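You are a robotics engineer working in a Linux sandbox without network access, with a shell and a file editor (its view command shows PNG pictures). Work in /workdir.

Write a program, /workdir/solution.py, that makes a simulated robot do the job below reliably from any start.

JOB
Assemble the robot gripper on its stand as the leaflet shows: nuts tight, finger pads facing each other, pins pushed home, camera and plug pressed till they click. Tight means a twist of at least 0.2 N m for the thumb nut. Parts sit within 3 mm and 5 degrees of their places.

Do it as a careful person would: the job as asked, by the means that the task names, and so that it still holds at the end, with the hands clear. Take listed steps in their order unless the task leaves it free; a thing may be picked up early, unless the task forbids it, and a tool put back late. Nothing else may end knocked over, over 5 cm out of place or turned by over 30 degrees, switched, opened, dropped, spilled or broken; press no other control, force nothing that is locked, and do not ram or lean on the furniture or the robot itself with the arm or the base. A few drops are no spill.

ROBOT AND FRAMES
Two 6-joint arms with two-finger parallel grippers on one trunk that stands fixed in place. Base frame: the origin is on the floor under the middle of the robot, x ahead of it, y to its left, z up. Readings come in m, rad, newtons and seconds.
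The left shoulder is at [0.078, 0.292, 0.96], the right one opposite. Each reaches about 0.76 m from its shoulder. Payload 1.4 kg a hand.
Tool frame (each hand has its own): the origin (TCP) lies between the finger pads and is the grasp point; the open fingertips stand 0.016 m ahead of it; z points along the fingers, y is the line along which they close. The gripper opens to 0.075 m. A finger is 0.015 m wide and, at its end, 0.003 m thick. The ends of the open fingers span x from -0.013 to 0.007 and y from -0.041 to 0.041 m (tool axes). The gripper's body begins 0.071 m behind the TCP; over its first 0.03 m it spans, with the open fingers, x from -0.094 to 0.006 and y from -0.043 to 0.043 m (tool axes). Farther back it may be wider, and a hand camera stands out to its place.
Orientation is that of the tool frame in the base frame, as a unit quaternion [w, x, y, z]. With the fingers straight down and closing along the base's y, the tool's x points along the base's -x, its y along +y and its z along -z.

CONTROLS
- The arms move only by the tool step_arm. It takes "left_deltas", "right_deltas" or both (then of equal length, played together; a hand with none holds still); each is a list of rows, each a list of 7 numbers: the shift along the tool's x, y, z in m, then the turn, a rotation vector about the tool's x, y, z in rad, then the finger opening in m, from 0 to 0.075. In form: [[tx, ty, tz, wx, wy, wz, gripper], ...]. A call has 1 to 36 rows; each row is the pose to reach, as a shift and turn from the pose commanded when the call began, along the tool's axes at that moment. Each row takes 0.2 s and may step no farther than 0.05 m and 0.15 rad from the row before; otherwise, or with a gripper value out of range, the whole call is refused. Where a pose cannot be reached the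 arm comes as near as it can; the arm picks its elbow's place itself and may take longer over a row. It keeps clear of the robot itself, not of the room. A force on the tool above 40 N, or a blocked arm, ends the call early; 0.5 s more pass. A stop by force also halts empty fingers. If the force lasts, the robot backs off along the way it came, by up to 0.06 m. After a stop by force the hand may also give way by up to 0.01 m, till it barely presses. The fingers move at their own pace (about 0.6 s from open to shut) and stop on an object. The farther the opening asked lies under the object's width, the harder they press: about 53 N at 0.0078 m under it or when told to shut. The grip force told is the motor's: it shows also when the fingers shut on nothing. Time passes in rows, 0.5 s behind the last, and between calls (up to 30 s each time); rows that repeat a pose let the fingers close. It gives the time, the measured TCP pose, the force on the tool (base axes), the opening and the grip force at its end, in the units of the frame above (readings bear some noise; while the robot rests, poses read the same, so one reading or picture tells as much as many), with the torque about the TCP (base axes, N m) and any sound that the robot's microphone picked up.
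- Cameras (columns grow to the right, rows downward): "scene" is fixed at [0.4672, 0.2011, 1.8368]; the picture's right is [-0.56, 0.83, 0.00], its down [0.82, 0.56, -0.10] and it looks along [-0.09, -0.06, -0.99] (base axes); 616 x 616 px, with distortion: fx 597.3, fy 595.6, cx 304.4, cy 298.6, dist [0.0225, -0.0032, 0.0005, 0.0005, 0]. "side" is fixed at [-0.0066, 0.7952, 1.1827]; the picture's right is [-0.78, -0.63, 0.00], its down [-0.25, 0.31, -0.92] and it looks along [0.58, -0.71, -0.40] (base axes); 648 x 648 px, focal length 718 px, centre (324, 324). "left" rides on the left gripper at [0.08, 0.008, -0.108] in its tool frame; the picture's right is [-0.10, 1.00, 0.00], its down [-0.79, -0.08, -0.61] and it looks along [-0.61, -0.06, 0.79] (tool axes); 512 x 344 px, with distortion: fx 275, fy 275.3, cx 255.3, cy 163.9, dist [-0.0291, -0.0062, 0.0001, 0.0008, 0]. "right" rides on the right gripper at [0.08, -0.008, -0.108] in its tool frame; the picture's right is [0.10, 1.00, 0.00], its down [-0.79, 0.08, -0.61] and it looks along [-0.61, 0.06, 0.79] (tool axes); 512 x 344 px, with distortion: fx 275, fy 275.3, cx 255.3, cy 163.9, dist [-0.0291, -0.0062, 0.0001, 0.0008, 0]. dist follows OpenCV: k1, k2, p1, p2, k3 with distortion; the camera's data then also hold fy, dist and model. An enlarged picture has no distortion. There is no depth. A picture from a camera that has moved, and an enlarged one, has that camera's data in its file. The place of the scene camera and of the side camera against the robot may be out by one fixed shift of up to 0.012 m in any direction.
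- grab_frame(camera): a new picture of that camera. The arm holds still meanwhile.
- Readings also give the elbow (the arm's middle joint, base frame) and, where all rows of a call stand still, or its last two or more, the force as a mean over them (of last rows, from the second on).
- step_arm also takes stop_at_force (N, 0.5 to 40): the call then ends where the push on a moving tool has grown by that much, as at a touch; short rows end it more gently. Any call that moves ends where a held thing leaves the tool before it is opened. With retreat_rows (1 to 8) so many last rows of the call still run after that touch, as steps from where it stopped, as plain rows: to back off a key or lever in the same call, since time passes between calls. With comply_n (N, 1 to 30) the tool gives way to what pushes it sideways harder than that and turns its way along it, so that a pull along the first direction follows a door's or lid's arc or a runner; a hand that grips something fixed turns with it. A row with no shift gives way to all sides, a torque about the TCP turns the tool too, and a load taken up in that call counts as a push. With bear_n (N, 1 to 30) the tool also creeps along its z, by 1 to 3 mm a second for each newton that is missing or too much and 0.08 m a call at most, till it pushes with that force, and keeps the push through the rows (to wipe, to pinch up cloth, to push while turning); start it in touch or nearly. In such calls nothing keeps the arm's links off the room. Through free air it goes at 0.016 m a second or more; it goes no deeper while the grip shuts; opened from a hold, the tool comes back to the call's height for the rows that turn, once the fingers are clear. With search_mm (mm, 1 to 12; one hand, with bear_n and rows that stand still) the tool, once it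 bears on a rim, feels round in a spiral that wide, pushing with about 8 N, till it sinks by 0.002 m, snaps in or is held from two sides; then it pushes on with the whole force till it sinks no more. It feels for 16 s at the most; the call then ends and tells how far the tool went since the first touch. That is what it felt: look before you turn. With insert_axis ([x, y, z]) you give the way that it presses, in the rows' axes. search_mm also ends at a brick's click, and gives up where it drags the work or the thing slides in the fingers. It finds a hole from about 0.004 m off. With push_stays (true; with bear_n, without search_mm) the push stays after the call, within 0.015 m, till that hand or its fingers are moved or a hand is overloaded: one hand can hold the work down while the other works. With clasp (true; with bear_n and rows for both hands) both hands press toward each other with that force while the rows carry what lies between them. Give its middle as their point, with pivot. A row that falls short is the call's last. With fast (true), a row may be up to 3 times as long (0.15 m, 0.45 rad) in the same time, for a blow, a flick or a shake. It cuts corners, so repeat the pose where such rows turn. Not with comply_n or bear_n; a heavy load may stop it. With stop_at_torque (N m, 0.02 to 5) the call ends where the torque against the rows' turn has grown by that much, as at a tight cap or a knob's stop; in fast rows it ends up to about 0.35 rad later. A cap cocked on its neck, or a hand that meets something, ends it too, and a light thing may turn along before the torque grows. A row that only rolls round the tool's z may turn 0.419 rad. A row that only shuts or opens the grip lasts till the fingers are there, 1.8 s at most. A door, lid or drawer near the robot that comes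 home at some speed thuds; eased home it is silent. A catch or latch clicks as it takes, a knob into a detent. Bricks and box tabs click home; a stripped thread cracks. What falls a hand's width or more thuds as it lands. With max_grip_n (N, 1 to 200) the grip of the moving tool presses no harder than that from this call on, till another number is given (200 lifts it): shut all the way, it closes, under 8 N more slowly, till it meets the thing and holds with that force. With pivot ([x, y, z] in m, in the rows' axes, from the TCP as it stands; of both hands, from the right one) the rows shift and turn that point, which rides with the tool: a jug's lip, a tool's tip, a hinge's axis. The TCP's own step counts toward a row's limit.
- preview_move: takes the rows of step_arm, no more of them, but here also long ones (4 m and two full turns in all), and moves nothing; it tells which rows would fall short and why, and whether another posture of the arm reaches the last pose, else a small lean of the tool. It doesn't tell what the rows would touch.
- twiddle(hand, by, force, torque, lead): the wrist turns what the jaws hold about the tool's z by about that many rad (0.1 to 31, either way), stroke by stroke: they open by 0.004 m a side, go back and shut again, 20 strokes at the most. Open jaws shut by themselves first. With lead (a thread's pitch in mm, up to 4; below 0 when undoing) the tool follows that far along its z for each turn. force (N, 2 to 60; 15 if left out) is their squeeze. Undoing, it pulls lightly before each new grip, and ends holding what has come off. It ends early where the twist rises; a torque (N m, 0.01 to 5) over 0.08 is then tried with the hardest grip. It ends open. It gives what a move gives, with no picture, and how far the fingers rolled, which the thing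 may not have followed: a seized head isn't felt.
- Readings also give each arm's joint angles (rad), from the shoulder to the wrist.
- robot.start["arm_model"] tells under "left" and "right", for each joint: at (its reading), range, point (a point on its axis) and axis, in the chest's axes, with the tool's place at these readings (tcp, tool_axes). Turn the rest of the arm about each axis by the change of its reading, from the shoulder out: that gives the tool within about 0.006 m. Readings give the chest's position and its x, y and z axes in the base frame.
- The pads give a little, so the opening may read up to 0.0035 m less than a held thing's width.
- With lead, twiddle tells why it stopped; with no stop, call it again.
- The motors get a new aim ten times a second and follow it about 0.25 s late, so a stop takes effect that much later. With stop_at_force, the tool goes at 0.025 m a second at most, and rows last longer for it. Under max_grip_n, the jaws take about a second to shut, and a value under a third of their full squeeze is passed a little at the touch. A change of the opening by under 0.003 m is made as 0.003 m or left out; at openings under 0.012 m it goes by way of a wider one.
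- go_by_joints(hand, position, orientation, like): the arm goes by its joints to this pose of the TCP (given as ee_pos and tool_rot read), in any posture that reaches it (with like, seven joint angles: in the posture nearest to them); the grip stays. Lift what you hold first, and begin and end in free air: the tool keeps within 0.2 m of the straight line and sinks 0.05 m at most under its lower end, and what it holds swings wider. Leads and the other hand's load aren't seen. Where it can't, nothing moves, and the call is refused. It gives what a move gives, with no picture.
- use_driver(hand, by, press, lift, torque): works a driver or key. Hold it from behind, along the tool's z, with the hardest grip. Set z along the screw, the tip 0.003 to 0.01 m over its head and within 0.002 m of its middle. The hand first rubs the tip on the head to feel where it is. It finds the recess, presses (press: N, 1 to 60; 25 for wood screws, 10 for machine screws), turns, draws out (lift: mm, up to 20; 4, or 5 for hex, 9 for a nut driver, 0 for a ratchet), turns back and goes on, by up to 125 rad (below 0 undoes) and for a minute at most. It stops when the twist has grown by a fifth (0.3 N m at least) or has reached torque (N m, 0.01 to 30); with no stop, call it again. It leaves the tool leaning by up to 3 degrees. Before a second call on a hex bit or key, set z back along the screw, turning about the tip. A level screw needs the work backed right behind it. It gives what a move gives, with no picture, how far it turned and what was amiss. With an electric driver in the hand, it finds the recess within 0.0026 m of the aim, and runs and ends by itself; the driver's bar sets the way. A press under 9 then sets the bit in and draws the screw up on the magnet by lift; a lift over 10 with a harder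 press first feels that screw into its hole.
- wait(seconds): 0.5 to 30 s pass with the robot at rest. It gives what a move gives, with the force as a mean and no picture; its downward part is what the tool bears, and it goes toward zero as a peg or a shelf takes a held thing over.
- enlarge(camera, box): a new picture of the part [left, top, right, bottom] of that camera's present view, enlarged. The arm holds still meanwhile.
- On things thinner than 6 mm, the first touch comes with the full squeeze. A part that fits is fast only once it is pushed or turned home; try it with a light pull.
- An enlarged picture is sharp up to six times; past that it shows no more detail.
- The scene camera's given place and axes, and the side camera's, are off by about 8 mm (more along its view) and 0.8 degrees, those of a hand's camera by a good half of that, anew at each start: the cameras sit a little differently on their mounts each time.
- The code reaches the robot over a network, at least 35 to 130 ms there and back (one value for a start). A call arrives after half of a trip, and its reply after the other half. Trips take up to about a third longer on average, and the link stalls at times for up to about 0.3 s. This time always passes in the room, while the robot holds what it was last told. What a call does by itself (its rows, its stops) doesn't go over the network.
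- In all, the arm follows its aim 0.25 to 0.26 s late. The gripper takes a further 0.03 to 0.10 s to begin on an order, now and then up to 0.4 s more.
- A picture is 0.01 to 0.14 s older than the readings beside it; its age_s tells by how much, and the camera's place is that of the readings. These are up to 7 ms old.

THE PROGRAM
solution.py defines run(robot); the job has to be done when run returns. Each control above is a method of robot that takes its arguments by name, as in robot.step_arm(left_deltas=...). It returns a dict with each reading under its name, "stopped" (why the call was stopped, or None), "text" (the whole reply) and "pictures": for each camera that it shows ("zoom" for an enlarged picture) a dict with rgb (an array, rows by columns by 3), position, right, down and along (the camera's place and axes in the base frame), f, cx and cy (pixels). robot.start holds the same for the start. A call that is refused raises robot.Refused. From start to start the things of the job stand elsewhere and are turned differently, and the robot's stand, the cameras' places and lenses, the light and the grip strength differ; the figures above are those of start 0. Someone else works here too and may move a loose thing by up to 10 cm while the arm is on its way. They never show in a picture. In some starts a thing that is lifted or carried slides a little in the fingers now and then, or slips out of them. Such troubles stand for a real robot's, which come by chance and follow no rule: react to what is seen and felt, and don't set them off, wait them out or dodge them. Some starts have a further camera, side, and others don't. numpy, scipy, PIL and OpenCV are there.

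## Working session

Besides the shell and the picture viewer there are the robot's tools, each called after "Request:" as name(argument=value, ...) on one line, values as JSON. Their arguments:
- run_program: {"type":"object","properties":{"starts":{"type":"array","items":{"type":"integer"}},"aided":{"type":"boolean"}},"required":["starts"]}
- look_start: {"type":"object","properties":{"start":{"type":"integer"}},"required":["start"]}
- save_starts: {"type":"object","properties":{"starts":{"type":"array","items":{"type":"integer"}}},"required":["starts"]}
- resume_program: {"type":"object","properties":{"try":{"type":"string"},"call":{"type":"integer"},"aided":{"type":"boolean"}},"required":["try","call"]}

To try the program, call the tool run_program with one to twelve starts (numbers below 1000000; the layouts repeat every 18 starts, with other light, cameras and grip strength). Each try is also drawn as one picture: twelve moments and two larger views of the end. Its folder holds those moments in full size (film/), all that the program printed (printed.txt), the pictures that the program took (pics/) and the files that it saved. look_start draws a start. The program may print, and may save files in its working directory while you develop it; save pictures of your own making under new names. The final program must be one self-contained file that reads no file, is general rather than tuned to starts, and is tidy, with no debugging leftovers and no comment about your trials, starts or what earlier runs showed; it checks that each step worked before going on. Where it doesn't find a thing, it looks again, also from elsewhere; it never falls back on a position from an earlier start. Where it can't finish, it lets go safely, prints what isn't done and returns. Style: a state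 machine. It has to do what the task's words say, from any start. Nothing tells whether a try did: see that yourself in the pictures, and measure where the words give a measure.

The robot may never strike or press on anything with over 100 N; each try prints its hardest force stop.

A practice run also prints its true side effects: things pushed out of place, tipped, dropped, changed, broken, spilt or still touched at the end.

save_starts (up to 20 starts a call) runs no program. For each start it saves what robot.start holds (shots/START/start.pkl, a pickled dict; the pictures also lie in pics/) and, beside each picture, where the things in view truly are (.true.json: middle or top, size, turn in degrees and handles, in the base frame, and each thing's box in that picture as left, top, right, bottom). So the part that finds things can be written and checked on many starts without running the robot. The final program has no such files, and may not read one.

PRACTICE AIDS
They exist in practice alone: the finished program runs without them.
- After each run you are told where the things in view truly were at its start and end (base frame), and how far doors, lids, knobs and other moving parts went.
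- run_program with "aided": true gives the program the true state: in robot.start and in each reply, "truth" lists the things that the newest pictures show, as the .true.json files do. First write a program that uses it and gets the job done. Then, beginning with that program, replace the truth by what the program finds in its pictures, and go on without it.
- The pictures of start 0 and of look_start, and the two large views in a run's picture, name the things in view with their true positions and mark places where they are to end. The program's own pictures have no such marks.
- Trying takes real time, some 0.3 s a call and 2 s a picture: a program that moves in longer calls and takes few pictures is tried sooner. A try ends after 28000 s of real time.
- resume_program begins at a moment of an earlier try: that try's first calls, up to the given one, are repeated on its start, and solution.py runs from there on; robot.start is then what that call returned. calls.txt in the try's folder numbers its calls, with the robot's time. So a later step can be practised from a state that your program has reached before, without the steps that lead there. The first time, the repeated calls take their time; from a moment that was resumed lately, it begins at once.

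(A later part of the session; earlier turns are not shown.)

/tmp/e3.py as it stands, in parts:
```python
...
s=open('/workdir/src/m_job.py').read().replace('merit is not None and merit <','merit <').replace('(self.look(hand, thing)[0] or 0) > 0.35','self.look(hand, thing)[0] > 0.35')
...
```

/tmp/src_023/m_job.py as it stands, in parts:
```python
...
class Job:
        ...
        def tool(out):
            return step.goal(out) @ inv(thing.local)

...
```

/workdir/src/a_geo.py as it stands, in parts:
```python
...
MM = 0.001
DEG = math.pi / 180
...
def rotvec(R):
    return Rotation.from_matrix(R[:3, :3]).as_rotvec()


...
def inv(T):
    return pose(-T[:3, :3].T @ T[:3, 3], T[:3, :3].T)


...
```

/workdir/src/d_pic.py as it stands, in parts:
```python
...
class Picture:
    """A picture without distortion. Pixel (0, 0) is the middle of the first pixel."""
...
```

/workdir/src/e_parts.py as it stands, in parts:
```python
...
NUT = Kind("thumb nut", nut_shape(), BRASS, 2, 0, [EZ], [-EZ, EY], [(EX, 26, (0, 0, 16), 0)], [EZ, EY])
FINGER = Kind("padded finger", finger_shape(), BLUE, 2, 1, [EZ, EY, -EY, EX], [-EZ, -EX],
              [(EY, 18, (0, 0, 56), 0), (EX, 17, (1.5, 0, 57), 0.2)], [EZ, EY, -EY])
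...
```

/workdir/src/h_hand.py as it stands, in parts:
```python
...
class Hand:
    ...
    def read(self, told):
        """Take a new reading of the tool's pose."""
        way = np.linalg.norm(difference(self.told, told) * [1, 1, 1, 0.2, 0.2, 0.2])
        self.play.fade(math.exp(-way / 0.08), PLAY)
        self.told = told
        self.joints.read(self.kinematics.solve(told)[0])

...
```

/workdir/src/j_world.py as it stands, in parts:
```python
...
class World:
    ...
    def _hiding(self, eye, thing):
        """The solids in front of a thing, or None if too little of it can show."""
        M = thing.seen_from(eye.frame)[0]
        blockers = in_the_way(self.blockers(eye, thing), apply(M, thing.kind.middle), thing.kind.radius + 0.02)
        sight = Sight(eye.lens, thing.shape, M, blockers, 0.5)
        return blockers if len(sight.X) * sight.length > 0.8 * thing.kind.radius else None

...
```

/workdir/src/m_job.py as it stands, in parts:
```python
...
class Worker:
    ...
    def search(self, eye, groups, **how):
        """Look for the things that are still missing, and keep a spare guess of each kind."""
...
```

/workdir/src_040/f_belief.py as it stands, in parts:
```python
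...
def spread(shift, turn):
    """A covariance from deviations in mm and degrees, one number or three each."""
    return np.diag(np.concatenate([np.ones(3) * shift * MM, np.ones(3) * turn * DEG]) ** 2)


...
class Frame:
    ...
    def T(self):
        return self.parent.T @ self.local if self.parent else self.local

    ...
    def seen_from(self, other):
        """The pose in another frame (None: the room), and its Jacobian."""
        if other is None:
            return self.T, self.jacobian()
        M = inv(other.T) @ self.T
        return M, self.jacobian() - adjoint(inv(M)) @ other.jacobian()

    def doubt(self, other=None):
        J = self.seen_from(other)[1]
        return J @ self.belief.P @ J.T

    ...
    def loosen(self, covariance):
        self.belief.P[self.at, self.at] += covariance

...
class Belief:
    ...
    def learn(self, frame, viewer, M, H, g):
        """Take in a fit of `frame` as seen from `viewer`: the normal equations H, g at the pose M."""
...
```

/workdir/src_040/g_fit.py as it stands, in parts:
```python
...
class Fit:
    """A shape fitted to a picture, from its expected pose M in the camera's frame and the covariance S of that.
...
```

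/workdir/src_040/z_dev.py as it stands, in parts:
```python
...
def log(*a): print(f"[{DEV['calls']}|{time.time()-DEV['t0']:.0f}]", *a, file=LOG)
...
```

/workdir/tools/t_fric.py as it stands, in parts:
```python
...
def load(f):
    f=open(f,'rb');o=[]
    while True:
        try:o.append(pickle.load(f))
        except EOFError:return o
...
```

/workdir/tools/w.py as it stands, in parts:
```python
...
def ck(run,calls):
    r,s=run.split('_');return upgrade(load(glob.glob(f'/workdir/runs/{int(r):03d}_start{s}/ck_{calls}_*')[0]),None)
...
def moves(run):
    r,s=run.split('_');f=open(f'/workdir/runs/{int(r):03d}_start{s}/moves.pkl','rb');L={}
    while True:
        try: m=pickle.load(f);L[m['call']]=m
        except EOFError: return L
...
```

View /workdir/v/a.png

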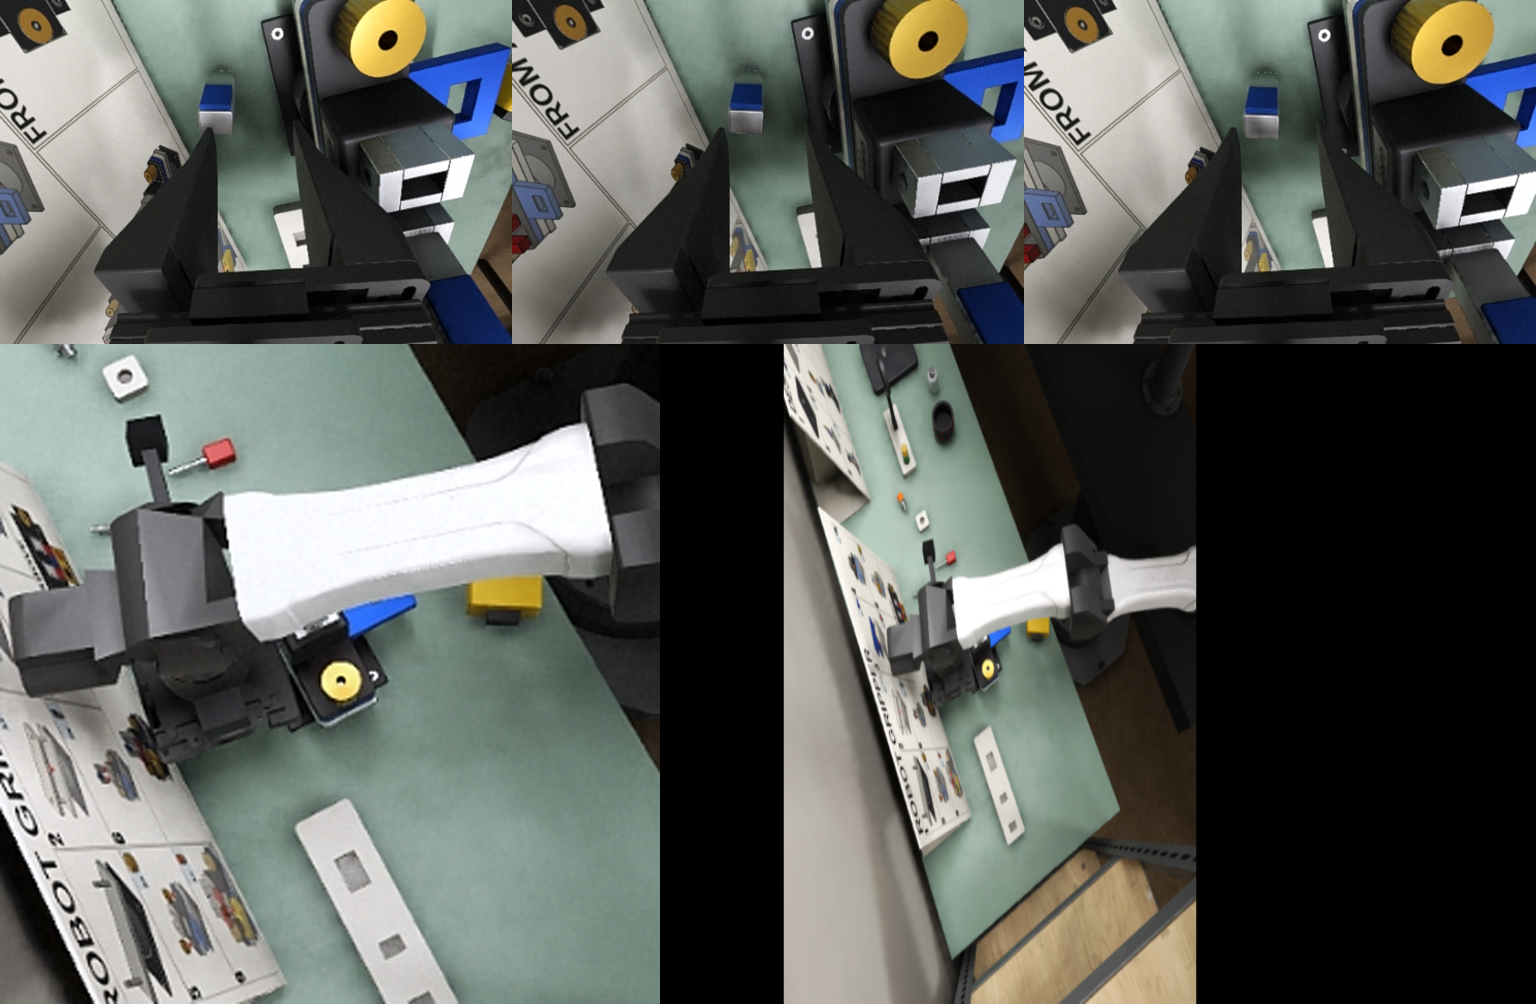

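```bash
cd /workdir; export OMP_NUM_THREADS=1; cat runs/042_start80/pics/760_left.json | head -c 600; echo; cat > /tmp/a.py <<'E'
exec(open('/workdir/tools/w.py').read())
import json
def shot(p):
    d=json.load(open(p+'.json'));d['rgb']=cv2.imread(p+'.png')[...,::-1];return Picture(d)
for n in (760,763,766):
    job=ck('40_80',698);w=job.world;h=w.hands[0];eye=w.eyes[h]
    pic=shot(f'/workdir/runs/042_start80/pics/{n}_left');pic.table=eye.table
    h.read(pic.told@inv(h.mount))
    T0=h.tool.T.copy();print(n,h.q,'sd',np.sqrt(np.diag(h.tool.doubt(w.stand)))*[1e3,1e3,1e3,57,57,57],'err',h.joints.errors)
    h.play.loosen(spread(10,2))
    for rep in range(2):
      for t in sorted(w.things,key=lambda t:-(t.kind is NUT)-(t.kind is FINGER)*2):
        b=w._hiding(eye,t)
        if b is None: continue
        f=Fit(pic,t.shape,t.seen_from(eye.frame)[0],t.doubt(eye.frame),b)
        if f.merit>0.35: w.belief.learn(t,eye.frame,f.M,f.H,f.g)
        if rep: print('  ',t.kind.name,round(f.merit,2),end='')
    print('\n  shift',(h.tool.T[:3,3]-T0[:3,3])/MM,'turn',rotvec(h.tool.T[:3,:3]@T0[:3,:3].T)/DEG)
E
python3 /tmp/a.py
```

```text
{"position": [0.533, -0.0002, 0.9465], "right": [-0.97, 0.2101, -0.1228], "down": [0.0958, 0.7935, 0.6011], "along": [0.2238, 0.5712, -0.7897], "f": 275.0, "cx": 255.3, "cy": 163.9, "fy": 275.3, "dist": [-0.0291, -0.0062, 0.0001, 0.0008, 0], "model": "radial", "age_s": 0.113}
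760 [0.347 1.118 0.688 1.211 1.581 1.801] sd [0.514 0.549 0.53  0.151 0.134 0.159] err [ 0.     0.015  0.003  0.096 -0.017 -0.039 -0.002  0.007 -0.006 -0.001 -0.015  0.    -0.001 -0.03  -0.021  0.089  0.003]
   padded finger 0.67   padded finger 0.61   thumb nut 0.8   stand 0.68   camera bracket 0.68   gripper body 0.61   spacer plate 0.86   tray 0.46
  shift [-16.357   7.034 -16.657] turn [ 0.824  3.082 -0.052]
763 [0.343 1.156 0.685 1.209 1.585 1.798] sd [0.511 0.542 0.542 0.149 0.134 0.159] err [ 0.     0.015  0.003  0.096 -0.017 -0.039 -0.002  0.007 -0.006 -0.001 -0.015  0.    -0.001 -0.03  -0.021  0.089  0.003]
   padded finger 0.83   padded finger 0.55   thumb nut 0.81   stand 0.55   camera bracket 0.72   gripper body 0.6   spacer plate 0.68   tray 0.56
  shift [-5.184  1.481  0.763] turn [-0.608 -0.36  -0.009]
766 [0.349 1.146 0.719 1.173 1.581 1.799] sd [0.511 0.538 0.539 0.148 0.134 0.159] err [ 0.     0.015  0.003  0.096 -0.017 -0.039 -0.002  0.007 -0.006 -0.001 -0.015  0.    -0.001 -0.03  -0.021  0.089  0.003]
   padded finger 0.75   padded finger 0.57   thumb nut 0.82   stand 0.47   camera bracket 0.66   gripper body 0.57   spacer plate 0.85   tray 0.57
  shift [-3.636  4.824 -0.292] turn [-0.272 -0.218  0.168]
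```

```bash
cd /workdir; export OMP_NUM_THREADS=1; cat > /tmp/a.py <<'E'
import glob,re,pickle,numpy as np
rows=[]
for d in sorted(glob.glob('/workdir/runs/03[89]_*')+glob.glob('/workdir/runs/040_*')):
    f=open(d+'/moves.pkl','rb');L={}
    while True:
        try: m=pickle.load(f);L[m['call']]=m
        except EOFError: break
    cur=None;fs=[];state=''
    def flush():
        if cur and fs: rows.append((cur['q'][2],cur['aims'][-1][2],max(fs),len(fs),d[-11:],cur['call'],cur['hand'][0],st0,(cur['aims'][-1]-cur['q'])[1:4]*1e3,cur['q'][1]))
    for l in open(d+'/log.txt'):
        c=re.match(r'\[(\d+)\|',l)
        if not c: continue
        if 'STATE' in l: state=l.split()[-1]
        if '   mv ' in l: flush();cur=L.get(int(c.group(1)));fs=[];st0=state
        m=re.search(r'fit#\d+ (left|right) (\w+) sup ([\d.]+)',l)
        if m and m.group(2)!='jaws': fs.append(float(m.group(3)))
q=np.array([r[0] for r in rows]);s=np.array([r[2] for r in rows])
for a,b in zip([0,.55,.6,.65,.7,.75,.8,.9,1.1,1.5],[.55,.6,.65,.7,.75,.8,.9,1.1,1.5,3]):
    k=(q>=a)&(q<b)
    if k.any(): print(a,b,k.sum(),np.median(s[k]).round(2),(s[k]<0.35).mean().round(2))
for r in rows:
    if r[0]<0.70: print(r[4:8],round(r[0],2),round(r[1],2),r[2],r[3],r[8].round(),round(r[9],2))
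E
python3 /tmp/a.py | head -70
```

```text
0 0.55 6 0.52 0.33
0.55 0.6 9 0.63 0.33
0.6 0.65 21 0.67 0.0
0.65 0.7 41 0.65 0.1
0.7 0.75 54 0.66 0.07
0.75 0.8 62 0.74 0.05
0.8 0.9 244 0.76 0.03
0.9 1.1 779 0.75 0.03
1.1 1.5 1712 0.76 0.02
1.5 3 2721 0.73 0.01
('038_start44', 751, 'l', 'take') 0.64 0.61 0.63 3 [ 23. -31.  32.] 1.11
('038_start44', 764, 'l', 'take') 0.6 0.58 0.68 3 [ 19. -21.  20.] 1.16
('038_start44', 770, 'l', 'take') 0.48 0.39 0.05 1 [ 45. -93. 171.] 1.29
('038_start49', 303, 'l', 'take') 0.68 0.68 0.83 1 [ 9. -7. -1.] 1.15
('038_start49', 306, 'l', 'take') 0.67 0.67 0.81 1 [ 3.  5. -7.] 1.27
('038_start49', 309, 'l', 'take') 0.68 0.67 0.79 1 [ -2. -11.   5.] 1.26
('038_start49', 311, 'l', 'take') 0.64 0.64 0.78 1 [ 7. -6.  3.] 1.32
('038_start49', 313, 'l', 'take') 0.64 0.63 0.79 1 [ 8. -6.  3.] 1.33
('038_start49', 316, 'l', 'take') 0.65 0.63 0.79 1 [ 19. -22.  17.] 1.32
('038_start49', 319, 'l', 'take') 0.57 0.56 0.81 1 [-24.  -5.  10.] 1.31
('038_start51', 1205, 'l', 'take') 0.7 0.72 0.62 1 [ -3.  18. -12.] 1.27
('038_start51', 1245, 'l', 'take') 0.57 0.6 0.73 3 [-14.  32. -20.] 1.24
('038_start51', 1250, 'l', 'take') 0.7 0.68 0.65 1 [ 16. -23.   9.] 1.27
('038_start51', 1252, 'l', 'take') 0.67 0.65 0.24 1 [ 10. -17.  11.] 1.29
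('038_start51', 1254, 'l', 'take') 0.62 0.65 0.37 1 [ 29.  33. -63.] 1.33
('038_start51', 1263, 'l', 'take') 0.68 0.68 0.57 2 [-0.  5. -6.] 1.19
('038_start51', 1289, 'l', 'take') 0.63 0.64 0.86 2 [ 7.  4. -1.] 1.22
('038_start51', 1298, 'l', 'take') 0.7 0.7 0.62 1 [ 12.   5. -51.] 1.26
('038_start51', 1303, 'l', 'take') 0.69 0.7 0.65 1 [ 12.  10. -76.] 1.26
('038_start51', 1309, 'l', 'take') 0.66 0.7 0.6 2 [  54.   42. -150.] 1.28
('038_start51', 1319, 'l', 'take') 0.66 0.68 0.8 2 [-19.  16.  -8.] 1.25
('038_start51', 1326, 'l', 'take') 0.61 0.64 0.67 2 [-11.  29. -22.] 1.3
('038_start51', 1334, 'l', 'take') 0.63 0.66 0.79 2 [ -9.  24. -13.] 1.25
('038_start51', 1338, 'l', 'take') 0.7 0.72 0.59 1 [ -6.  22. -30.] 1.26
('038_start51', 1347, 'l', 'take') 0.59 0.61 0.68 2 [ 3. 17. -4.] 1.32
('038_start51', 1352, 'l', 'take') 0.57 0.59 0.63 1 [ 3. 18. -0.] 1.33
('038_start51', 1354, 'l', 'take') 0.53 0.58 0.05 1 [ 33.  50. -71.] 1.36
('038_start51', 1363, 'l', 'take') 0.65 0.68 0.8 2 [ -7.  27. -18.] 1.24
('038_start63', 325, 'r', 'take') 0.68 0.66 0.76 1 [ -9. -19.   3.] 1.26
('038_start63', 1122, 'l', 'take') 0.68 0.67 0.65 1 [10. -9.  7.] 1.41
('038_start63', 1127, 'l', 'take') 0.6 0.62 0.09 1 [-12.  19. -11.] 1.45
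('038_start63', 1130, 'l', 'take') 0.63 0.64 0.68 1 [-19.   9. -10.] 1.38
('039_start55', 302, 'r', 'take') 0.7 0.71 0.09 1 [  0.  16. -10.] 1.31
('039_start55', 311, 'r', 'take') 0.69 0.7 0.57 1 [ 1. 10. -6.] 1.31
('039_start55', 314, 'r', 'take') 0.7 0.69 0.19 1 [-17.  -5.  -2.] 1.26
('039_start57', 202, 'r', 'take') 0.66 0.69 0.85 2 [-13.  32. -20.] 1.34
('039_start57', 205, 'r', 'take') 0.69 0.69 0.85 2 [ 2.  7. -3.] 1.33
('039_start57', 209, 'r', 'take') 0.67 0.67 0.79 1 [-16.  -5.  -2.] 1.28
('039_start59', 862, 'l', 'take') 0.59 0.62 0.66 2 [ -4.  32. -19.] 1.28
('039_start60', 755, 'r', 'take') 0.65 0.6 0.64 3 [ 20. -50.  27.] 1.16
('039_start60', 760, 'r', 'take') 0.64 0.6 0.62 1 [ 24. -45.  28.] 1.17
('039_start60', 763, 'r', 'take') 0.63 0.6 0.64 1 [  5. -23.  12.] 1.18
('039_start60', 768, 'r', 'take') 0.66 0.62 0.7 1 [  8. -36.  27.] 1.15
('039_start65', 973, 'r', 'bring') 0.62 0.64 0.67 2 [-16.  28. -32.] 1.16
('039_start65', 980, 'r', 'enter') 0.64 0.61 0.77 2 [  6. -22.   8.] 1.18
('039_start65', 1010, 'r', 'enter') 0.66 0.64 0.77 5 [ -7. -19.  -3.] 1.17
('039_start65', 1016, 'r', 'enter') 0.62 0.64 0.72 2 [-25.  13. -28.] 1.19
('039_start65', 1053, 'r', 'set_down') 0.43 0.39 0.65 4 [ 75. -44.  18.] 1.47
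('039_start65', 1060, 'r', 'set_down') 0.37 0.39 0.53 1 [ 92.  19. -24.] 1.51
('039_start65', 1065, 'r', 'set_down') 0.41 0.44 0.51 1 [ 95.  30. -12.] 1.49
('039_start65', 1073, 'r', 'set_down') 0.41 0.39 0.72 1 [ 54. -19. -37.] 1.5
('039_start65', 1261, 'l', 'take') 0.69 0.63 0.44 1 [ 24. -53.  32.] 1.36
('039_start65', 1264, 'l', 'take') 0.64 0.64 0.55 1 [-18.  -5.   6.] 1.32
('039_start65', 1342, 'l', 'take') 0.68 0.7 0.44 1 [-2. 13. -4.] 1.36
('039_start65', 1495, 'r', 'take') 0.7 0.7 0.3 1 [-9. -0. -1.] 1.31
('039_start68', 1714, 'r', 'set_down') 0.69 0.7 0.65 1 [ 3. 13. -8.] 1.31
('040_start74', 806, 'r', 'take') 0.62 0.56 0.67 3 [ 34. -68.  31.] 1.14
('040_start77', 1124, 'r', 'take') 0.59 0.63 0.55 2 [-17.  38. -36.] 1.21
('040_start77', 1133, 'r', 'take') 0.62 0.58 0.67 3 [ 26. -38.  19.] 1.24
('040_start77', 1142, 'r', 'take') 0.66 0.64 0.61 1 [  0. -23.  14.] 1.28
```

```bash
cd /workdir; wc -l src/*; ls runs | tail -30; cat tools/build.sh; cat tools/exp_whole.py
```

```text
    73 src/a_geo.py
    79 src/b_kin.py
   183 src/c_model.py
   244 src/d_pic.py
   130 src/e_parts.py
   159 src/f_belief.py
   173 src/g_fit.py
   267 src/h_hand.py
    10 src/head.txt
   135 src/i_room.py
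   311 src/j_world.py
   298 src/k_plan.py
    43 src/l_steps.py
   719 src/m_job.py
   111 src/z_dev.py
  2935 total
039_start65
039_start67
039_start68
039_start69
039_start71
040_start72
040_start74
040_start76
040_start77
040_start79
040_start80
040_start81
040_start83
040_start84
040_start86
040_start88
040_start89
041_start100
041_start103
041_start105
041_start107
041_start90
041_start91
041_start92
041_start93
041_start95
041_start96
041_start98
041_start99
042_start80
#!/bin/bash
cd /workdir
if [ "$1" = final ]; then cat src/[a-y]_*.py > solution.py; else cat src/[a-z]_*.py > solution.py; fi
python3 -m py_compile solution.py && wc -l solution.py
job=Job(robot)
DEV['until']=lambda j,s: j.mishaps>8 or DEV['calls']>2200 or time.time()-DEV['t0']>5000
job.work(job.find_stand)
save_state(job,'end')
```

```bash
cd /workdir; cat src/m_job.py
```

```text
# ---------------------------------------------------------------- moving and looking

class Worker:
    """The robot's skills."""

    def __init__(self, robot):
        self.robot, self.world, self.hand = robot, World(robot), None

    def park(self, hand):
        """Fold an arm away to its own side."""
        corners = route(self.world, hand, folded(hand.q[0])) if self.world.room else [hand.q, folded(hand.q[0])]
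        hand.follow(hand.spaced(corners + [folded(-1.05)]))
        self.hand = None

    def travel(self, hand, q, opening=None):
        """Go to some joint readings by a clear way. Only one hand is over the bench at a time."""
        if self.hand is not hand:
            if self.hand:
                self.park(self.hand)
            self.hand = hand
            hand.follow(hand.spaced([hand.q, folded(q[0])]))
        hand.follow(hand.spaced(route(self.world, hand, q, opening or 0)), opening)

    def settle(self, hand, goal, near, slack=2.5 * MM):
        """Move on till the readings tell that the tool is at a pose; the joints' friction makes it fall short."""
        sag, misses = hand.sag, []
        while len(misses) < 4 and apart(hand.tool.T, goal) > near:
            hand.go(goal)
            misses.append(goal[:3, 3] - hand.tool.T[:3, 3])
            stuck = len(misses) == 4 and np.linalg.norm(np.mean(misses[2:], 0)) > near + slack
            if stuck or np.linalg.norm(hand.force) > 15 and -unit(misses[-1]) @ hand.force > 8:
                hand.sag = sag
                hand.grip(hand.asked, push=0)
                raise HeldBack("something holds the hand back")

    def look(self, hand, *things):
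        """Look at some things with a hand's camera; returns how well each showed."""
        return [self.world.watch(self.world.eyes[hand], thing) for thing in things]

    def servo(self, hand, goal, things, near, slack=2.5 * MM, least=0.0):
        """Look and move in turns till the tool is at goal(), which follows what is learnt.

        Tells whether the first of the things kept showing at least so well.
        """
        for _ in range(3):
            if self.look(hand, *things)[0] < least:
                return False
            log('servo', off(hand.tool.T, goal()))
            if apart(hand.tool.T, goal()) < near:
                break
            self.settle(hand, goal(), near, slack)
        return True

    def view(self, target, distance, azimuth=None, hand=None):
        """Bring the camera of the handier hand to where it has a point in view, and return that hand."""
        options = [(*view_posture(self.world, other, target, distance, azimuth), other)
                   for other in ([hand] if hand else self.world.hands)]
        q, cost, hand = min(options, key=lambda option: option[1] + (option[2] is not self.hand))
        if cost > 20:
            return None
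        self.travel(hand, q, OPEN)
        self.world.take_bearings(self.world.eyes[hand])
        return hand

    def look_round(self, hand):
        """Learn all that a hand's camera shows from where it is."""
        world, eye = self.world, self.world.eyes[hand]
        self.look(hand, *world.things)
        world.room.see(world.picture(eye), eye.frame.T)
        world.things = [thing for thing in world.things if thing.trust > -0.25 or thing.fitted]

    def search(self, eye, groups, **how):
        """Look for the things that are still missing, and keep a spare guess of each kind."""
        world = self.world
        for kinds in groups:
            missing = {kind: kind.count - sum(thing.kind is kind and thing.trust > -0.05 for thing in world.things)
                       for kind in kinds}
            if max(missing.values()) > 0:
                for merit, kind, T in world.candidates(eye, kinds, 4 + 3 * sum(map(abs, missing.values())), **how):
                    if missing[kind] > 0 or missing[kind] == 0 and kind.count > 1 and merit > 0.38:
                        missing[kind] -= 1
                        world.add(eye, kind, T)

    def neighbours(self, thing, count=2):
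        """Well-known things next to one; seeing them too tells more exactly where a camera is."""
        others = [other for other in self.world.things if other is not thing and (other.trust > SURE or other.fitted)]
        return sorted(others, key=lambda other: np.linalg.norm(other.middle - thing.middle) - other.kind.radius)[:count]

    def widest(self, thing, width, T, back, spare=(5, 7, 11, 16, 22, 30, 40)):
        """The opening that keeps the jaws clearest of a part and of all else as they go in or out at a pose."""
        openings, costs = np.minimum(width + np.array(spare) * MM, OPEN), []
        for opening in openings:
            X = np.vstack([apply(T @ pose(-EZ * s * back), GRIPPER.jaws(opening)) for s in (0, 0.3, 0.6)])
            hard, piles, top = self.world.clearance(X, 0.0, thing)
            own = thing.shape.distance(apply(inv(thing.T), X)).min()
            gaps = np.array([hard, piles + 5 * MM, 2 * top + 4 * MM, own, (opening - width) / 2])
            costs.append(np.exp(-gaps / (3 * MM)).sum())
        return openings[np.argmin(costs)]

    def farthest(self, hand, T, back, more, opening):
        """How far the empty hand can be drawn back from a pose: by `back`, and by up to `more` where there is room."""
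        backs = back + np.linspace(0, more, 5)
        poses = np.array([T @ pose(-EZ * s) for s in backs])
        q, room = hand.reach(poses)
        clear = np.min(self.world.clearance(*hand.balls(q, opening, at=poses)), 0)
        return backs[max(np.cumprod((room > 0.05) & (clear > min(0.01, clear[0] - MM))).sum() - 1, 0)]

    def grasp(self, hand, thing, grasp, width, skew=pose()):
        """From just behind a part: go in, shut the jaws, and tell whether they hold it as they should."""
        def goal(back=0.0):
            return thing.T @ skew @ grasp @ pose(-EZ * back)

        opening = hand.asked
        hand.go(goal(3 * MM), step=0.008)
        with contextlib.suppress(HeldBack):
            self.servo(hand, goal, [thing], 1.2 * MM, 4.5 * MM)
        hand.grip(0, push=0)
        if not -3.5 * MM < hand.opening - width < 2.5 * MM:
            hand.grip(opening, push=0)
            return False
        local = inv(nudge(grasp, -difference(inv(thing.T @ skew) @ hand.tool.T, grasp) * [1, 0, 1, 0, 1, 0]))
        thing.reset(hand.tool, local, in_jaws(local, 1.2))
        hand.held = thing
        return True

    def recheck(self, hand):
        """Look at the held part, which should sit in the jaws as believed. Returns how well it showed."""
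        before = hand.held.local
        merit = self.world.examine(self.world.eyes[hand], hand.held)
        if apart(before, hand.held.local) > 4 * MM:
            raise Mishap(f"the {hand.held.kind.name} has shifted in the jaws")
        return merit

    def let_go(self, hand, back):
        """Open the jaws and draw them back."""
        thing, hand.held = hand.held, None
        hand.grip(self.widest(thing, hand.opening + MM, hand.tool.T, back, (5, 7, 11, 16, 22)), push=0)
        thing.attach(None)
        hand.go(hand.tool.T @ pose(-EZ * back), step=0.008)


# ---------------------------------------------------------------- the job

TRIES = 20


class Job(Worker):
    """The state machine. Each state is a method that does one thing, checks it and returns the next state."""

    def __init__(self, robot):
        super().__init__(robot)
        self.steps, self.step, self.plan = leaflet(), None, None
        self.banned, self.sought, self.lost_at, self.taken_from = [], set(), None, None
        self.engaged, self.pushed, self.mishaps = False, 0, 0

    def loose(self, kind):
        """The parts of a kind that still have to be fitted, the surest first."""
        things = [thing for thing in self.world.things if thing.kind is kind and not thing.fitted]
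        return sorted(things, key=lambda thing: -thing.trust)[:sum(s.kind is kind and not s.done for s in self.steps)]

    def lacking(self, kind):
        """Whether fewer parts of a kind are known for sure than are still needed."""
        sure = [thing for thing in self.loose(kind) if thing.trust > SURE]
        return len(sure) < sum(step.kind is kind and not step.done for step in self.steps)

    def fitted(self):
        return [step.thing for step in self.steps[::-1] if step.done]

    def lose(self, thing):
        """Forget a part that is not where it was believed to be, so that it is searched for."""
        self.lost_at = thing.middle * [1, 1, 0] + EZ * BENCH
        self.world.things.remove(thing)
        self.sought.discard(thing.kind)
        return self.choose

    # ---- finding the parts

    def find_stand(self):
        """Find the stand from above, or else with a hand's camera; the room is mapped round it."""
        world = self.world
        for hand in world.hands:
            self.park(hand)
        for eye in (world.scene, *world.eyes.values()):
            if eye.hand:
                eye.hand.follow(eye.hand.spaced([eye.hand.q, folded(0.5)]))
            found = world.candidates(eye, [STAND], 9)
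            if eye.hand:
                self.park(eye.hand)
            if found:
                T = found[0][2]
                T = STAND.resting(EZ, heading(T[:3, 0]) + math.pi * (T[0, 1] < 0), apply(T, STAND.middle))
                world.stand = self.steps[0].thing = Thing(world.belief, STAND, T)
                world.stand.fitted = True
                world.things.append(world.stand)
                world.watch(world.scene, world.stand)
                world.room = Room(T, world.picture(world.scene), world.scene.frame.T)
                return self.survey
        return self.finish

    def survey(self):
        """See the bench from above and from three sides with each hand; this also tells how the arms err."""
        world, T = self.world, self.world.stand.T
        self.search(world.scene, LOOKALIKES)
        for hand in world.hands:
            for along, back, turn in ((0.05, -0.06, -5), (-0.05, -0.04, -65), (0.22, -0.06, 45)):
                target = apply(T, [-hand.side * along, back, 0.02])
                if self.view(target, 0.38, heading(T[:3, 1]) + hand.side * turn * DEG, hand):
                    world.watch_jaws(hand)
                    self.look_round(hand)
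                    self.search(world.eyes[hand], LOOKALIKES)
        return self.choose

    def viewpoints(self):
        """Take up one view after another of where a part may be; yields the eye and how to search with it."""
        world, room, near = self.world, self.world.room, self.lost_at
        if near is not None:
            yield world.scene, dict(near=near)
            for azimuth in (None, 0.8, -0.8):
                if hand := self.view(near, 0.3, azimuth):
                    yield world.eyes[hand], dict(near=near)
        spots = [apply(room.T, [u, -0.03, 0]) for u in np.arange(room.low[0] + 0.1, room.high[0], 0.2)]
        spots.sort(key=lambda spot: np.linalg.norm(spot - (world.stand.middle if near is None else near)))
        for turn in (0, 0.9, -0.9):
            if self.hand:
                self.park(self.hand)
            yield world.scene, {}
            for spot in spots:
                if hand := self.view(spot, 0.3, heading(room.T[:3, 1]) + turn):
                    yield world.eyes[hand], {}

    def find(self):
        """Search for the first kind of part that is lacking, and take a close look at each doubtful find."""
        world = self.world
        kind = next(step.kind for step in self.steps if self.lacking(step.kind) and step.kind not in self.sought)
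        group = [kinds for kinds in LOOKALIKES if kind in kinds]
        views, inspected = self.viewpoints(), []
        while self.lacking(kind):
            doubtful = [thing for thing in self.loose(kind) if inspected.count(thing) < 2 and -0.12 < thing.trust <= SURE]
            if doubtful:
                thing = doubtful[0]
                azimuth = 0.6 - 1.2 * inspected.count(thing)
                inspected.append(thing)
                if hand := self.view(thing.middle, 0.16 + thing.kind.radius, azimuth):
                    self.look(hand, *self.neighbours(thing))
                    world.examine(world.eyes[hand], thing)
            elif (view := next(views, None)) is not None:
                eye, how = view
                if eye.hand:
                    self.look_round(eye.hand)
                stack = next((step for step in self.steps[:4] if not step.done), self.steps[4]).seat[2, 3]
                for rise in (0, 0.011, stack) if eye.hand else (0,):
                    self.search(eye, group, thorough=True, rise=rise, **how)
            else:
                self.sought.add(kind)
                break
        self.lost_at = None
        return self.choose

    def look_in_seat(self):
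        """A part that is missing may have slipped into its seat."""
        todo = [step for step in self.steps if not step.done]
        thing = Thing(self.world.belief, todo[0].kind, todo[0].goal())
        self.world.things.append(thing)
        for step in [step for step in todo if step.kind is thing.kind]:
            for step.out in (0.0, step.depth / 2):
                if self.gauge(step, thing) is not None and (plan := Plan(self.world, thing, step)).total < np.inf:
                    self.plan = plan
                    return self.check
            step.out = step.depth
        self.world.things.remove(thing)
        return self.choose

    def check_fingers(self):
        """Till they are pinned the fingers stand loose in their seats, so look again at one that has not shown lately."""
        for step in self.steps:
            if step.done and step.kind is FINGER and step.thing.trust < 0:
                if self.gauge(step, step.thing) is None:
                    step.thing.fitted, step.out = False, step.depth
                    return self.lose(step.thing)
                step.thing.trust = FITTED
        return self.choose

    def check_bench(self):
        """Follow the parts that have been moved, as far as the scene camera shows them."""
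        world = self.world
        for thing in [thing for thing in world.things if not thing.fitted and thing.trust > SURE]:
            trust, merit = thing.trust, world.watch(world.scene, thing)
            thing.trust = trust
            if merit < 0.25:
                found = world.candidates(world.scene, [thing.kind], 4, thing.middle, but=thing)
                if found and found[0][0] > 0.45:
                    world.lay(thing, found[0][2])
                    world.watch(world.scene, thing)
        for thing in world.things:
            if thing.trust > SURE and np.linalg.norm(thing.middle - thing.explained) > 0.005:
                thing.explained = thing.middle
                world.room.explain(thing.shape, thing.T)

    # ---- deciding

    def move_aside(self):
        """A plan to move a part that the growing assembly would hit or shut in, if there is one."""
< truncated lines 305-445 >
...he wrench that pushes the part into its seat with a force."""
        return self.plan.hand.pushing(-force * self.plan.step.goal()[:3, 2], self.plan.thing.T[:3, 3])

    def offset(self):
        """Where the part is in the frame of its seat."""
        return difference(self.plan.step.goal(), self.plan.thing.T)

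    def clicked(self):
        return 0 < self.plan.step.clicks <= sum(hand.clicks for hand in self.world.hands)

    def bring(self):
        """Bring the part over its seat."""
        plan, step, hand, thing = self.plan, self.plan.step, self.plan.hand, self.plan.thing
        twin = thing.align(thing.T @ inv(plan.end) @ step.goal())
        plan.grasp, plan.end, self.taken_from = inv(twin) @ plan.grasp, step.goal(), self.taken_from @ twin
        self.travel(hand, hand.readings_for(self.tool_for(step.depth + 0.015)))
        merit = self.recheck(hand)
        if merit < 0.25:
            return self.put_back
        self.look(hand, *self.fitted())
        return self.enter

    def peck(self, spot):
        """Try the part on its seat, so far off the middle, and harder if it may be going in. Returns where it touched."""
        step, hand = self.plan.step, self.plan.hand
        aside, clear = pose([*spot, 0]), step.depth + 3 * MM
        hand.go(self.tool_for(clear, pose(self.offset()[:3] * [1, 1, 0])), self.tool_for(clear, aside), step=0.004)
        if np.linalg.norm(self.offset()[:2] - spot) > 0.8 * MM:
            hand.go(self.tool_for(clear, aside))
        hand.go(self.tool_for(step.depth - 2 * MM, aside), step=0.002, push=0)
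        touch, self.pushed = self.offset()[:2], 3
        hand.go(self.tool_for(step.depth - 2 * MM, aside), push=self.push(self.pushed))
        log('at peck', spot / MM, touch / MM, off(step.goal(), self.plan.thing.T))
        sunk = step.depth - self.offset()[2]
        if (step.clicks or sunk > 2.2 * MM) and sunk < 6 * MM and np.linalg.norm(self.offset()[:2] - spot) < 5 * MM:
            self.bear(step.depth - 6 * MM, max(4, 0.4 * step.push), pose([*touch, 0]))
            log('at more', off(step.goal(), self.plan.thing.T))
        return touch

    def enter(self):
        """Start the part into its seat by pecks; each miss tells where the seat is not."""
        step, hand, thing = self.plan.step, self.plan.hand, self.plan.thing
        spots = np.moveaxis(np.mgrid[-24:25, -24:25], 0, -1) * 0.25 * MM
        for doubt in (1.3 * MM, 1.8 * MM, 2.5 * MM):
            hand.go(self.tool_for(step.depth + 4 * MM), step=0.008)
            self.recheck(hand)
            self.look(hand, *self.fitted())
            self.servo(hand, lambda: self.tool_for(step.depth + 3 * MM), [thing, step.host.thing], 1.5 * MM)
            chance = (1 + (spots ** 2).sum(-1) / (2 * doubt) ** 2) ** -3
            for _ in range(int(6 * doubt / MM)):
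                spot = spots.reshape(-1, 2)[ndimage.gaussian_filter(chance, 4, mode="constant").argmax()]
                touch = self.peck(spot)
                if np.linalg.norm(self.offset()[:2] - spot) > (4 + 0.4 * self.pushed) * MM:
                    return self.withdraw
                if (self.pushed > 3 or self.offset()[2] <= step.depth - step.lead) and self.ease():
                    return self.screw if step.kind is NUT else self.press
                chance *= 1 - 0.85 * np.exp(-(((spots - touch) ** 2).sum(-1) / (1.3 * MM) ** 2) ** 2)
            hand.go(self.tool_for(step.depth + 4 * MM, pose([*touch, 0])), step=0.004)
        return self.withdraw

    def withdraw(self):
        """Give up on this hold of the part; once it lies on the bench again it can be measured anew."""
        step, hand = self.plan.step, self.plan.hand
        hand.go(self.tool_for(step.depth + 0.015, pose(self.offset()[:3] * [1, 1, 0])), step=0.005)
        return self.put_back

    def bear(self, out, force, aside=pose()):
        """Change the push on the part, in rows too short to pass for a blocked arm, and no more than the wrist bears."""
        hand, begin = self.plan.hand, self.pushed
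        force = min(force, WRIST / hand.lever(hand.q, self.plan.step.goal()))
        forces = np.linspace(begin, force, int(abs(force - begin) / (1.2 if force > begin else 4)) + 3)[1:]
        postures = np.array([hand.readings_for(self.tool_for(out, aside))] * len(forces))
        self.pushed = 0 if hand.follow(postures, push=[self.push(each) for each in forces])["stopped"] else force

    def ease(self):
        """Take the push off again and tell whether the part is in its seat. If so, it shows where the seat is."""
        step, thing = self.plan.step, self.plan.thing
        self.bear(float(np.clip(self.offset()[2], 0, step.depth - step.lead - MM)), 0.7)
        log('at ease', off(step.goal(), thing.T))
        self.engaged = self.offset()[2] <= step.depth - step.lead
        if self.engaged:
            M = pose(self.offset()[:3] * [-1, -1, 0] @ step.seat[:3, :3].T) @ thing.seen_from(step.host.thing)[0]
            self.world.belief.learn(thing, step.host.thing, M, np.diag([1, 1, 0, 0, 0, 0]) / MM ** 2, np.zeros(6))
        return self.engaged

    def press(self):
        """Push the part home, harder and with a little rocking if it sticks."""
        step, hand = self.plan.step, self.plan.hand
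        self.pushed = 1
        hand.go(self.tool_for(0), step=0.004, push=self.push(self.pushed))
        log('at', off(step.goal(), self.plan.thing.T))
        for share in (1, 1.15, 1.3):
            if share > 1:
                rocking = [turned(rot(EZ * k * math.pi / 3) @ EX * 1.5 * DEG, EZ * step.depth / 2) for k in range(12)]
                self.bear(0, 5)
                hand.go(*[self.tool_for(0, aside) for aside in rocking], push=self.push(self.pushed))
            for force in np.linspace(self.pushed, share * step.push, 2 + step.push // 6)[1:]:
                self.bear(0, force)
                log('at', round(self.pushed), off(step.goal(), self.plan.thing.T))
                weak = self.pushed < force
                if weak or self.clicked() or np.linalg.norm(hand.force) > 32:
                    break
            if not self.ease():
                return self.withdraw
            if self.clicked() or (weak if step.clicks else self.offset()[2] < 2 * MM):
                break
        return self.release

    def stroke_end(self, way, opening):
        """How far the open jaws can turn round the nut in one direction, and stay clear of the body."""
        hand, turns = self.plan.hand, way * np.linspace(0, 0.85, 18)
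        poses = np.array([self.tool_for(0, turned(EZ * turn)) for turn in turns])
        q, room = hand.reach(poses)
        clear = self.world.clearance(*hand.balls(q, opening, at=poses), self.plan.thing)[0]
        return turns[max(np.cumprod((room > min(0.2, room[0] - 0.03)) & (clear > min(4 * MM, clear[0] - MM))).sum() - 1, 5)]

    def arc(self, end):
        """Postures that take the hand round the nut's axis to an angle."""
        step, begin = self.plan.step, self.offset()[5]
        turns = np.linspace(begin, end, int(abs(end - begin) / 0.135) + 2)[1:]
        return np.array([self.plan.hand.readings_for(self.tool_for(step.out, turned(EZ * turn))) for turn in turns])

    def twist(self):
        """Twist the nut on a little at a time, and tell whether it stands up to well over the torque asked for."""
        hand, begin = self.plan.hand, self.offset()[5]
        for turn in np.arange(1, 6) * 3 * DEG:
            reply = hand.follow(self.arc(begin - turn)[[-1, -1]], push=0)
            log('at twist', reply[hand.name + "_wrist_torque"], round((begin - self.offset()[5]) / DEG, 1))
            if reply[hand.name + "_wrist_torque"][2] > 1.3 * TIGHT:
                return True
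        return False

    def stroke(self, end):
        """Shut the jaws on the nut and turn it to an angle. Tells whether it came tight on the way."""
        hand = self.plan.hand
        for limit in np.array([1, 1.5, 2]) * TIGHT:
            if self.offset()[5] < end + 5 * DEG:
                break
            if not hand.follow(np.vstack([[hand.q] * 2, self.arc(end)]), 0, push=0, stop_at_torque=limit)["stopped"]:
                break
            if self.twist():
                return True
        return False

    def screw(self):
        """Turn the nut down stroke by stroke till it is tight."""
        step, hand, opening = self.plan.step, self.plan.hand, self.plan.width + 9 * MM
        low, high = self.stroke_end(-1, opening), self.stroke_end(1, opening)
        log('at range', round(low / DEG), round(high / DEG))
        step.out = float(np.clip(step.out, 0, THREAD))
        hand.follow(self.arc(low), push=self.push(2))
        for _ in range(int((step.out / PITCH + 2.5) * 2 * math.pi / (high - low))):
            back = self.arc(high)
            hand.follow(np.vstack([[hand.q] * 2, back, back[[-1, -1]]]), opening)
            with contextlib.suppress(HeldBack):
                self.settle(hand, self.tool_for(step.out, turned(EZ * high)), 5 * MM)
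            log('at back', off(step.goal(step.out), self.plan.thing.T))
            begin = self.offset()[5]
            step.tight = self.stroke(low)
            step.out = max(step.out - PITCH * (begin - self.offset()[5]) / (2 * math.pi), 0)
            log('at stroke', round((begin - self.offset()[5]) / DEG), step.tight, off(step.goal(step.out), self.plan.thing.T))
            if step.tight:
                break
        hand.follow(np.array([hand.q] * 2), opening, push=0)
        hand.follow(self.arc(0))
        return self.release

    def release(self):
        """Let go of the part in its seat."""
        step, hand = self.plan.step, self.plan.hand
        step.out = float(np.clip(self.offset()[2], 0, step.depth)) if step.kind is not NUT else step.out
        self.let_go(hand, self.plan.back)
        self.engaged = False
        return self.check

    def gauge(self, step, thing):
        """How far a part stands out of its seat, seen from here or from elsewhere; None if it doesn't show there."""
        thing.reset(step.host.thing, step.seat @ pose(EZ * step.out), spread([0.35, 0.35, 2.5], 0.6))
        hand, shows = self.hand, False
        for turn in (None, -0.6, 0.6):
            if turn is not None:
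                hand = self.view(thing.middle, 0.17 + thing.kind.radius, heading(self.world.stand.T[:3, 1]) + turn)
            if hand:
                self.look(hand, *[other for other in self.fitted() if other is not thing])
                shows |= self.look(hand, thing)[0] > 0.35
                log('seat', off(step.goal(), thing.T), np.sqrt(thing.doubt(step.host.thing)[2, 2]) / MM)
                if shows and thing.doubt(step.host.thing)[2, 2] < (0.7 * MM) ** 2:
                    break
        out = difference(step.goal(), thing.T)[2]
        return out if shows and out > -3 * MM else None

    def check(self):
        """A step is done once the part is seen home in its seat, and has clicked or come tight where it should."""
        step, thing = self.plan.step, self.plan.thing
        out = self.gauge(step, thing)
        if out is None:
            return self.lose(thing)
        step.home = out < step.slack and (self.clicked() if step.clicks else step.tight or not step.turns)
        step.out, step.tries = out, step.tries + (3 if out > step.slack else 4)
        if not step.home and step.tries < TRIES:
            return self.regrip
        step.thing, thing.fitted, thing.trust, self.banned = thing, True, FITTED, []
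        self.world.hands[0].clicks, self.world.hands[1].clicks = step.clicks, 0
        print(f"The {step.kind.name} is in its seat.")
        return self.choose

    def regrip(self):
        """Take hold again of a part that is not quite home, in the way that suits its seat best."""
        step, thing = self.plan.step, self.plan.thing
        if (plan := Plan(self.world, thing, step, self.banned)).total < np.inf:
            plan.grasp, plan.end, self.plan = inv(step.goal()) @ plan.end @ plan.grasp, step.goal(), plan
        plan, hand, tool = self.plan, self.plan.hand, thing.T @ self.plan.grasp
        log('PLAN regrip', hand.name, f'{plan.total:.1f}', tool[:3, 2])
        self.travel(hand, hand.readings_for(tool @ pose(-EZ * plan.back)), self.widest(thing, plan.width, tool, plan.back))
        self.world.take_bearings(self.world.eyes[hand])
        self.look(hand, *self.fitted())
        self.servo(hand, lambda: thing.T @ plan.grasp @ pose(-EZ * plan.back), [thing], 2.5 * MM)
        if not self.grasp(hand, thing, plan.grasp, plan.width):
            self.banned.append((hand, tool))
            hand.go(tool @ pose(-EZ * plan.back), step=0.008)
            return self.check
        self.engaged = True
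        return self.screw if thing.kind is NUT else self.press

    # ---- mishaps and the end

    def recover(self):
        """After a mishap: with the part still in hand, carry on with it; else get clear and look again."""
        hand = self.hand
        if hand is None:
            return self.choose if self.world.room else self.find_stand
        if hand.held and self.engaged:
            return self.release
        thing, hand.held = hand.held, None
        if thing:
            hand.grip(0, push=0)
        if thing and hand.opening > 3 * MM:
            hand.held = thing
            thing.loosen(in_jaws(thing.local, 2))
            hand.go(shifted(EZ * 0.015, hand.tool.T), step=0.008)
            return self.carry
        back = self.farthest(hand, hand.tool.T, 0.0, 0.05, hand.opening)
        at_seat = thing and np.linalg.norm(self.offset()[:3]) < self.plan.step.depth + 0.02
        if thing:
            thing.attach(None)
            self.lose(thing)
        elif self.plan:
            self.banned.append((hand, self.plan.thing.T @ self.plan.skew @ self.plan.grasp))
        self.engaged = False
        hand.go(hand.tool.T @ pose(-EZ * back), step=0.01)
        return self.look_in_seat if at_seat else self.choose

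    def finish(self):
        """Let go safely of whatever is still held, and get the hand clear."""
        hand = self.hand
        if hand and hand.held:
            return self.release if self.engaged else self.put_back
        if hand:
            self.park(hand)
        return None

    def work(self, state):
        """Go from state to state till the job is done or given up."""
        while state and self.mishaps < 40:
            try:
                state = STATE(self, state)
            except Exception as mishap:
                log('MISHAP', mishap, '' if isinstance(mishap, (Mishap, self.robot.Refused)) else traceback.format_exc())
                print(f"Mishap in {state.__name__}: {mishap}")
                self.mishaps += 1
                state = self.recover if self.mishaps < 30 else self.finish
        for step in self.steps[1:]:
            if not step.done or not step.home:
                how = "in its seat, but not surely home" if step.done else "not fitted"
                print(f"Not done: the {step.kind.name} is {how}.")
```

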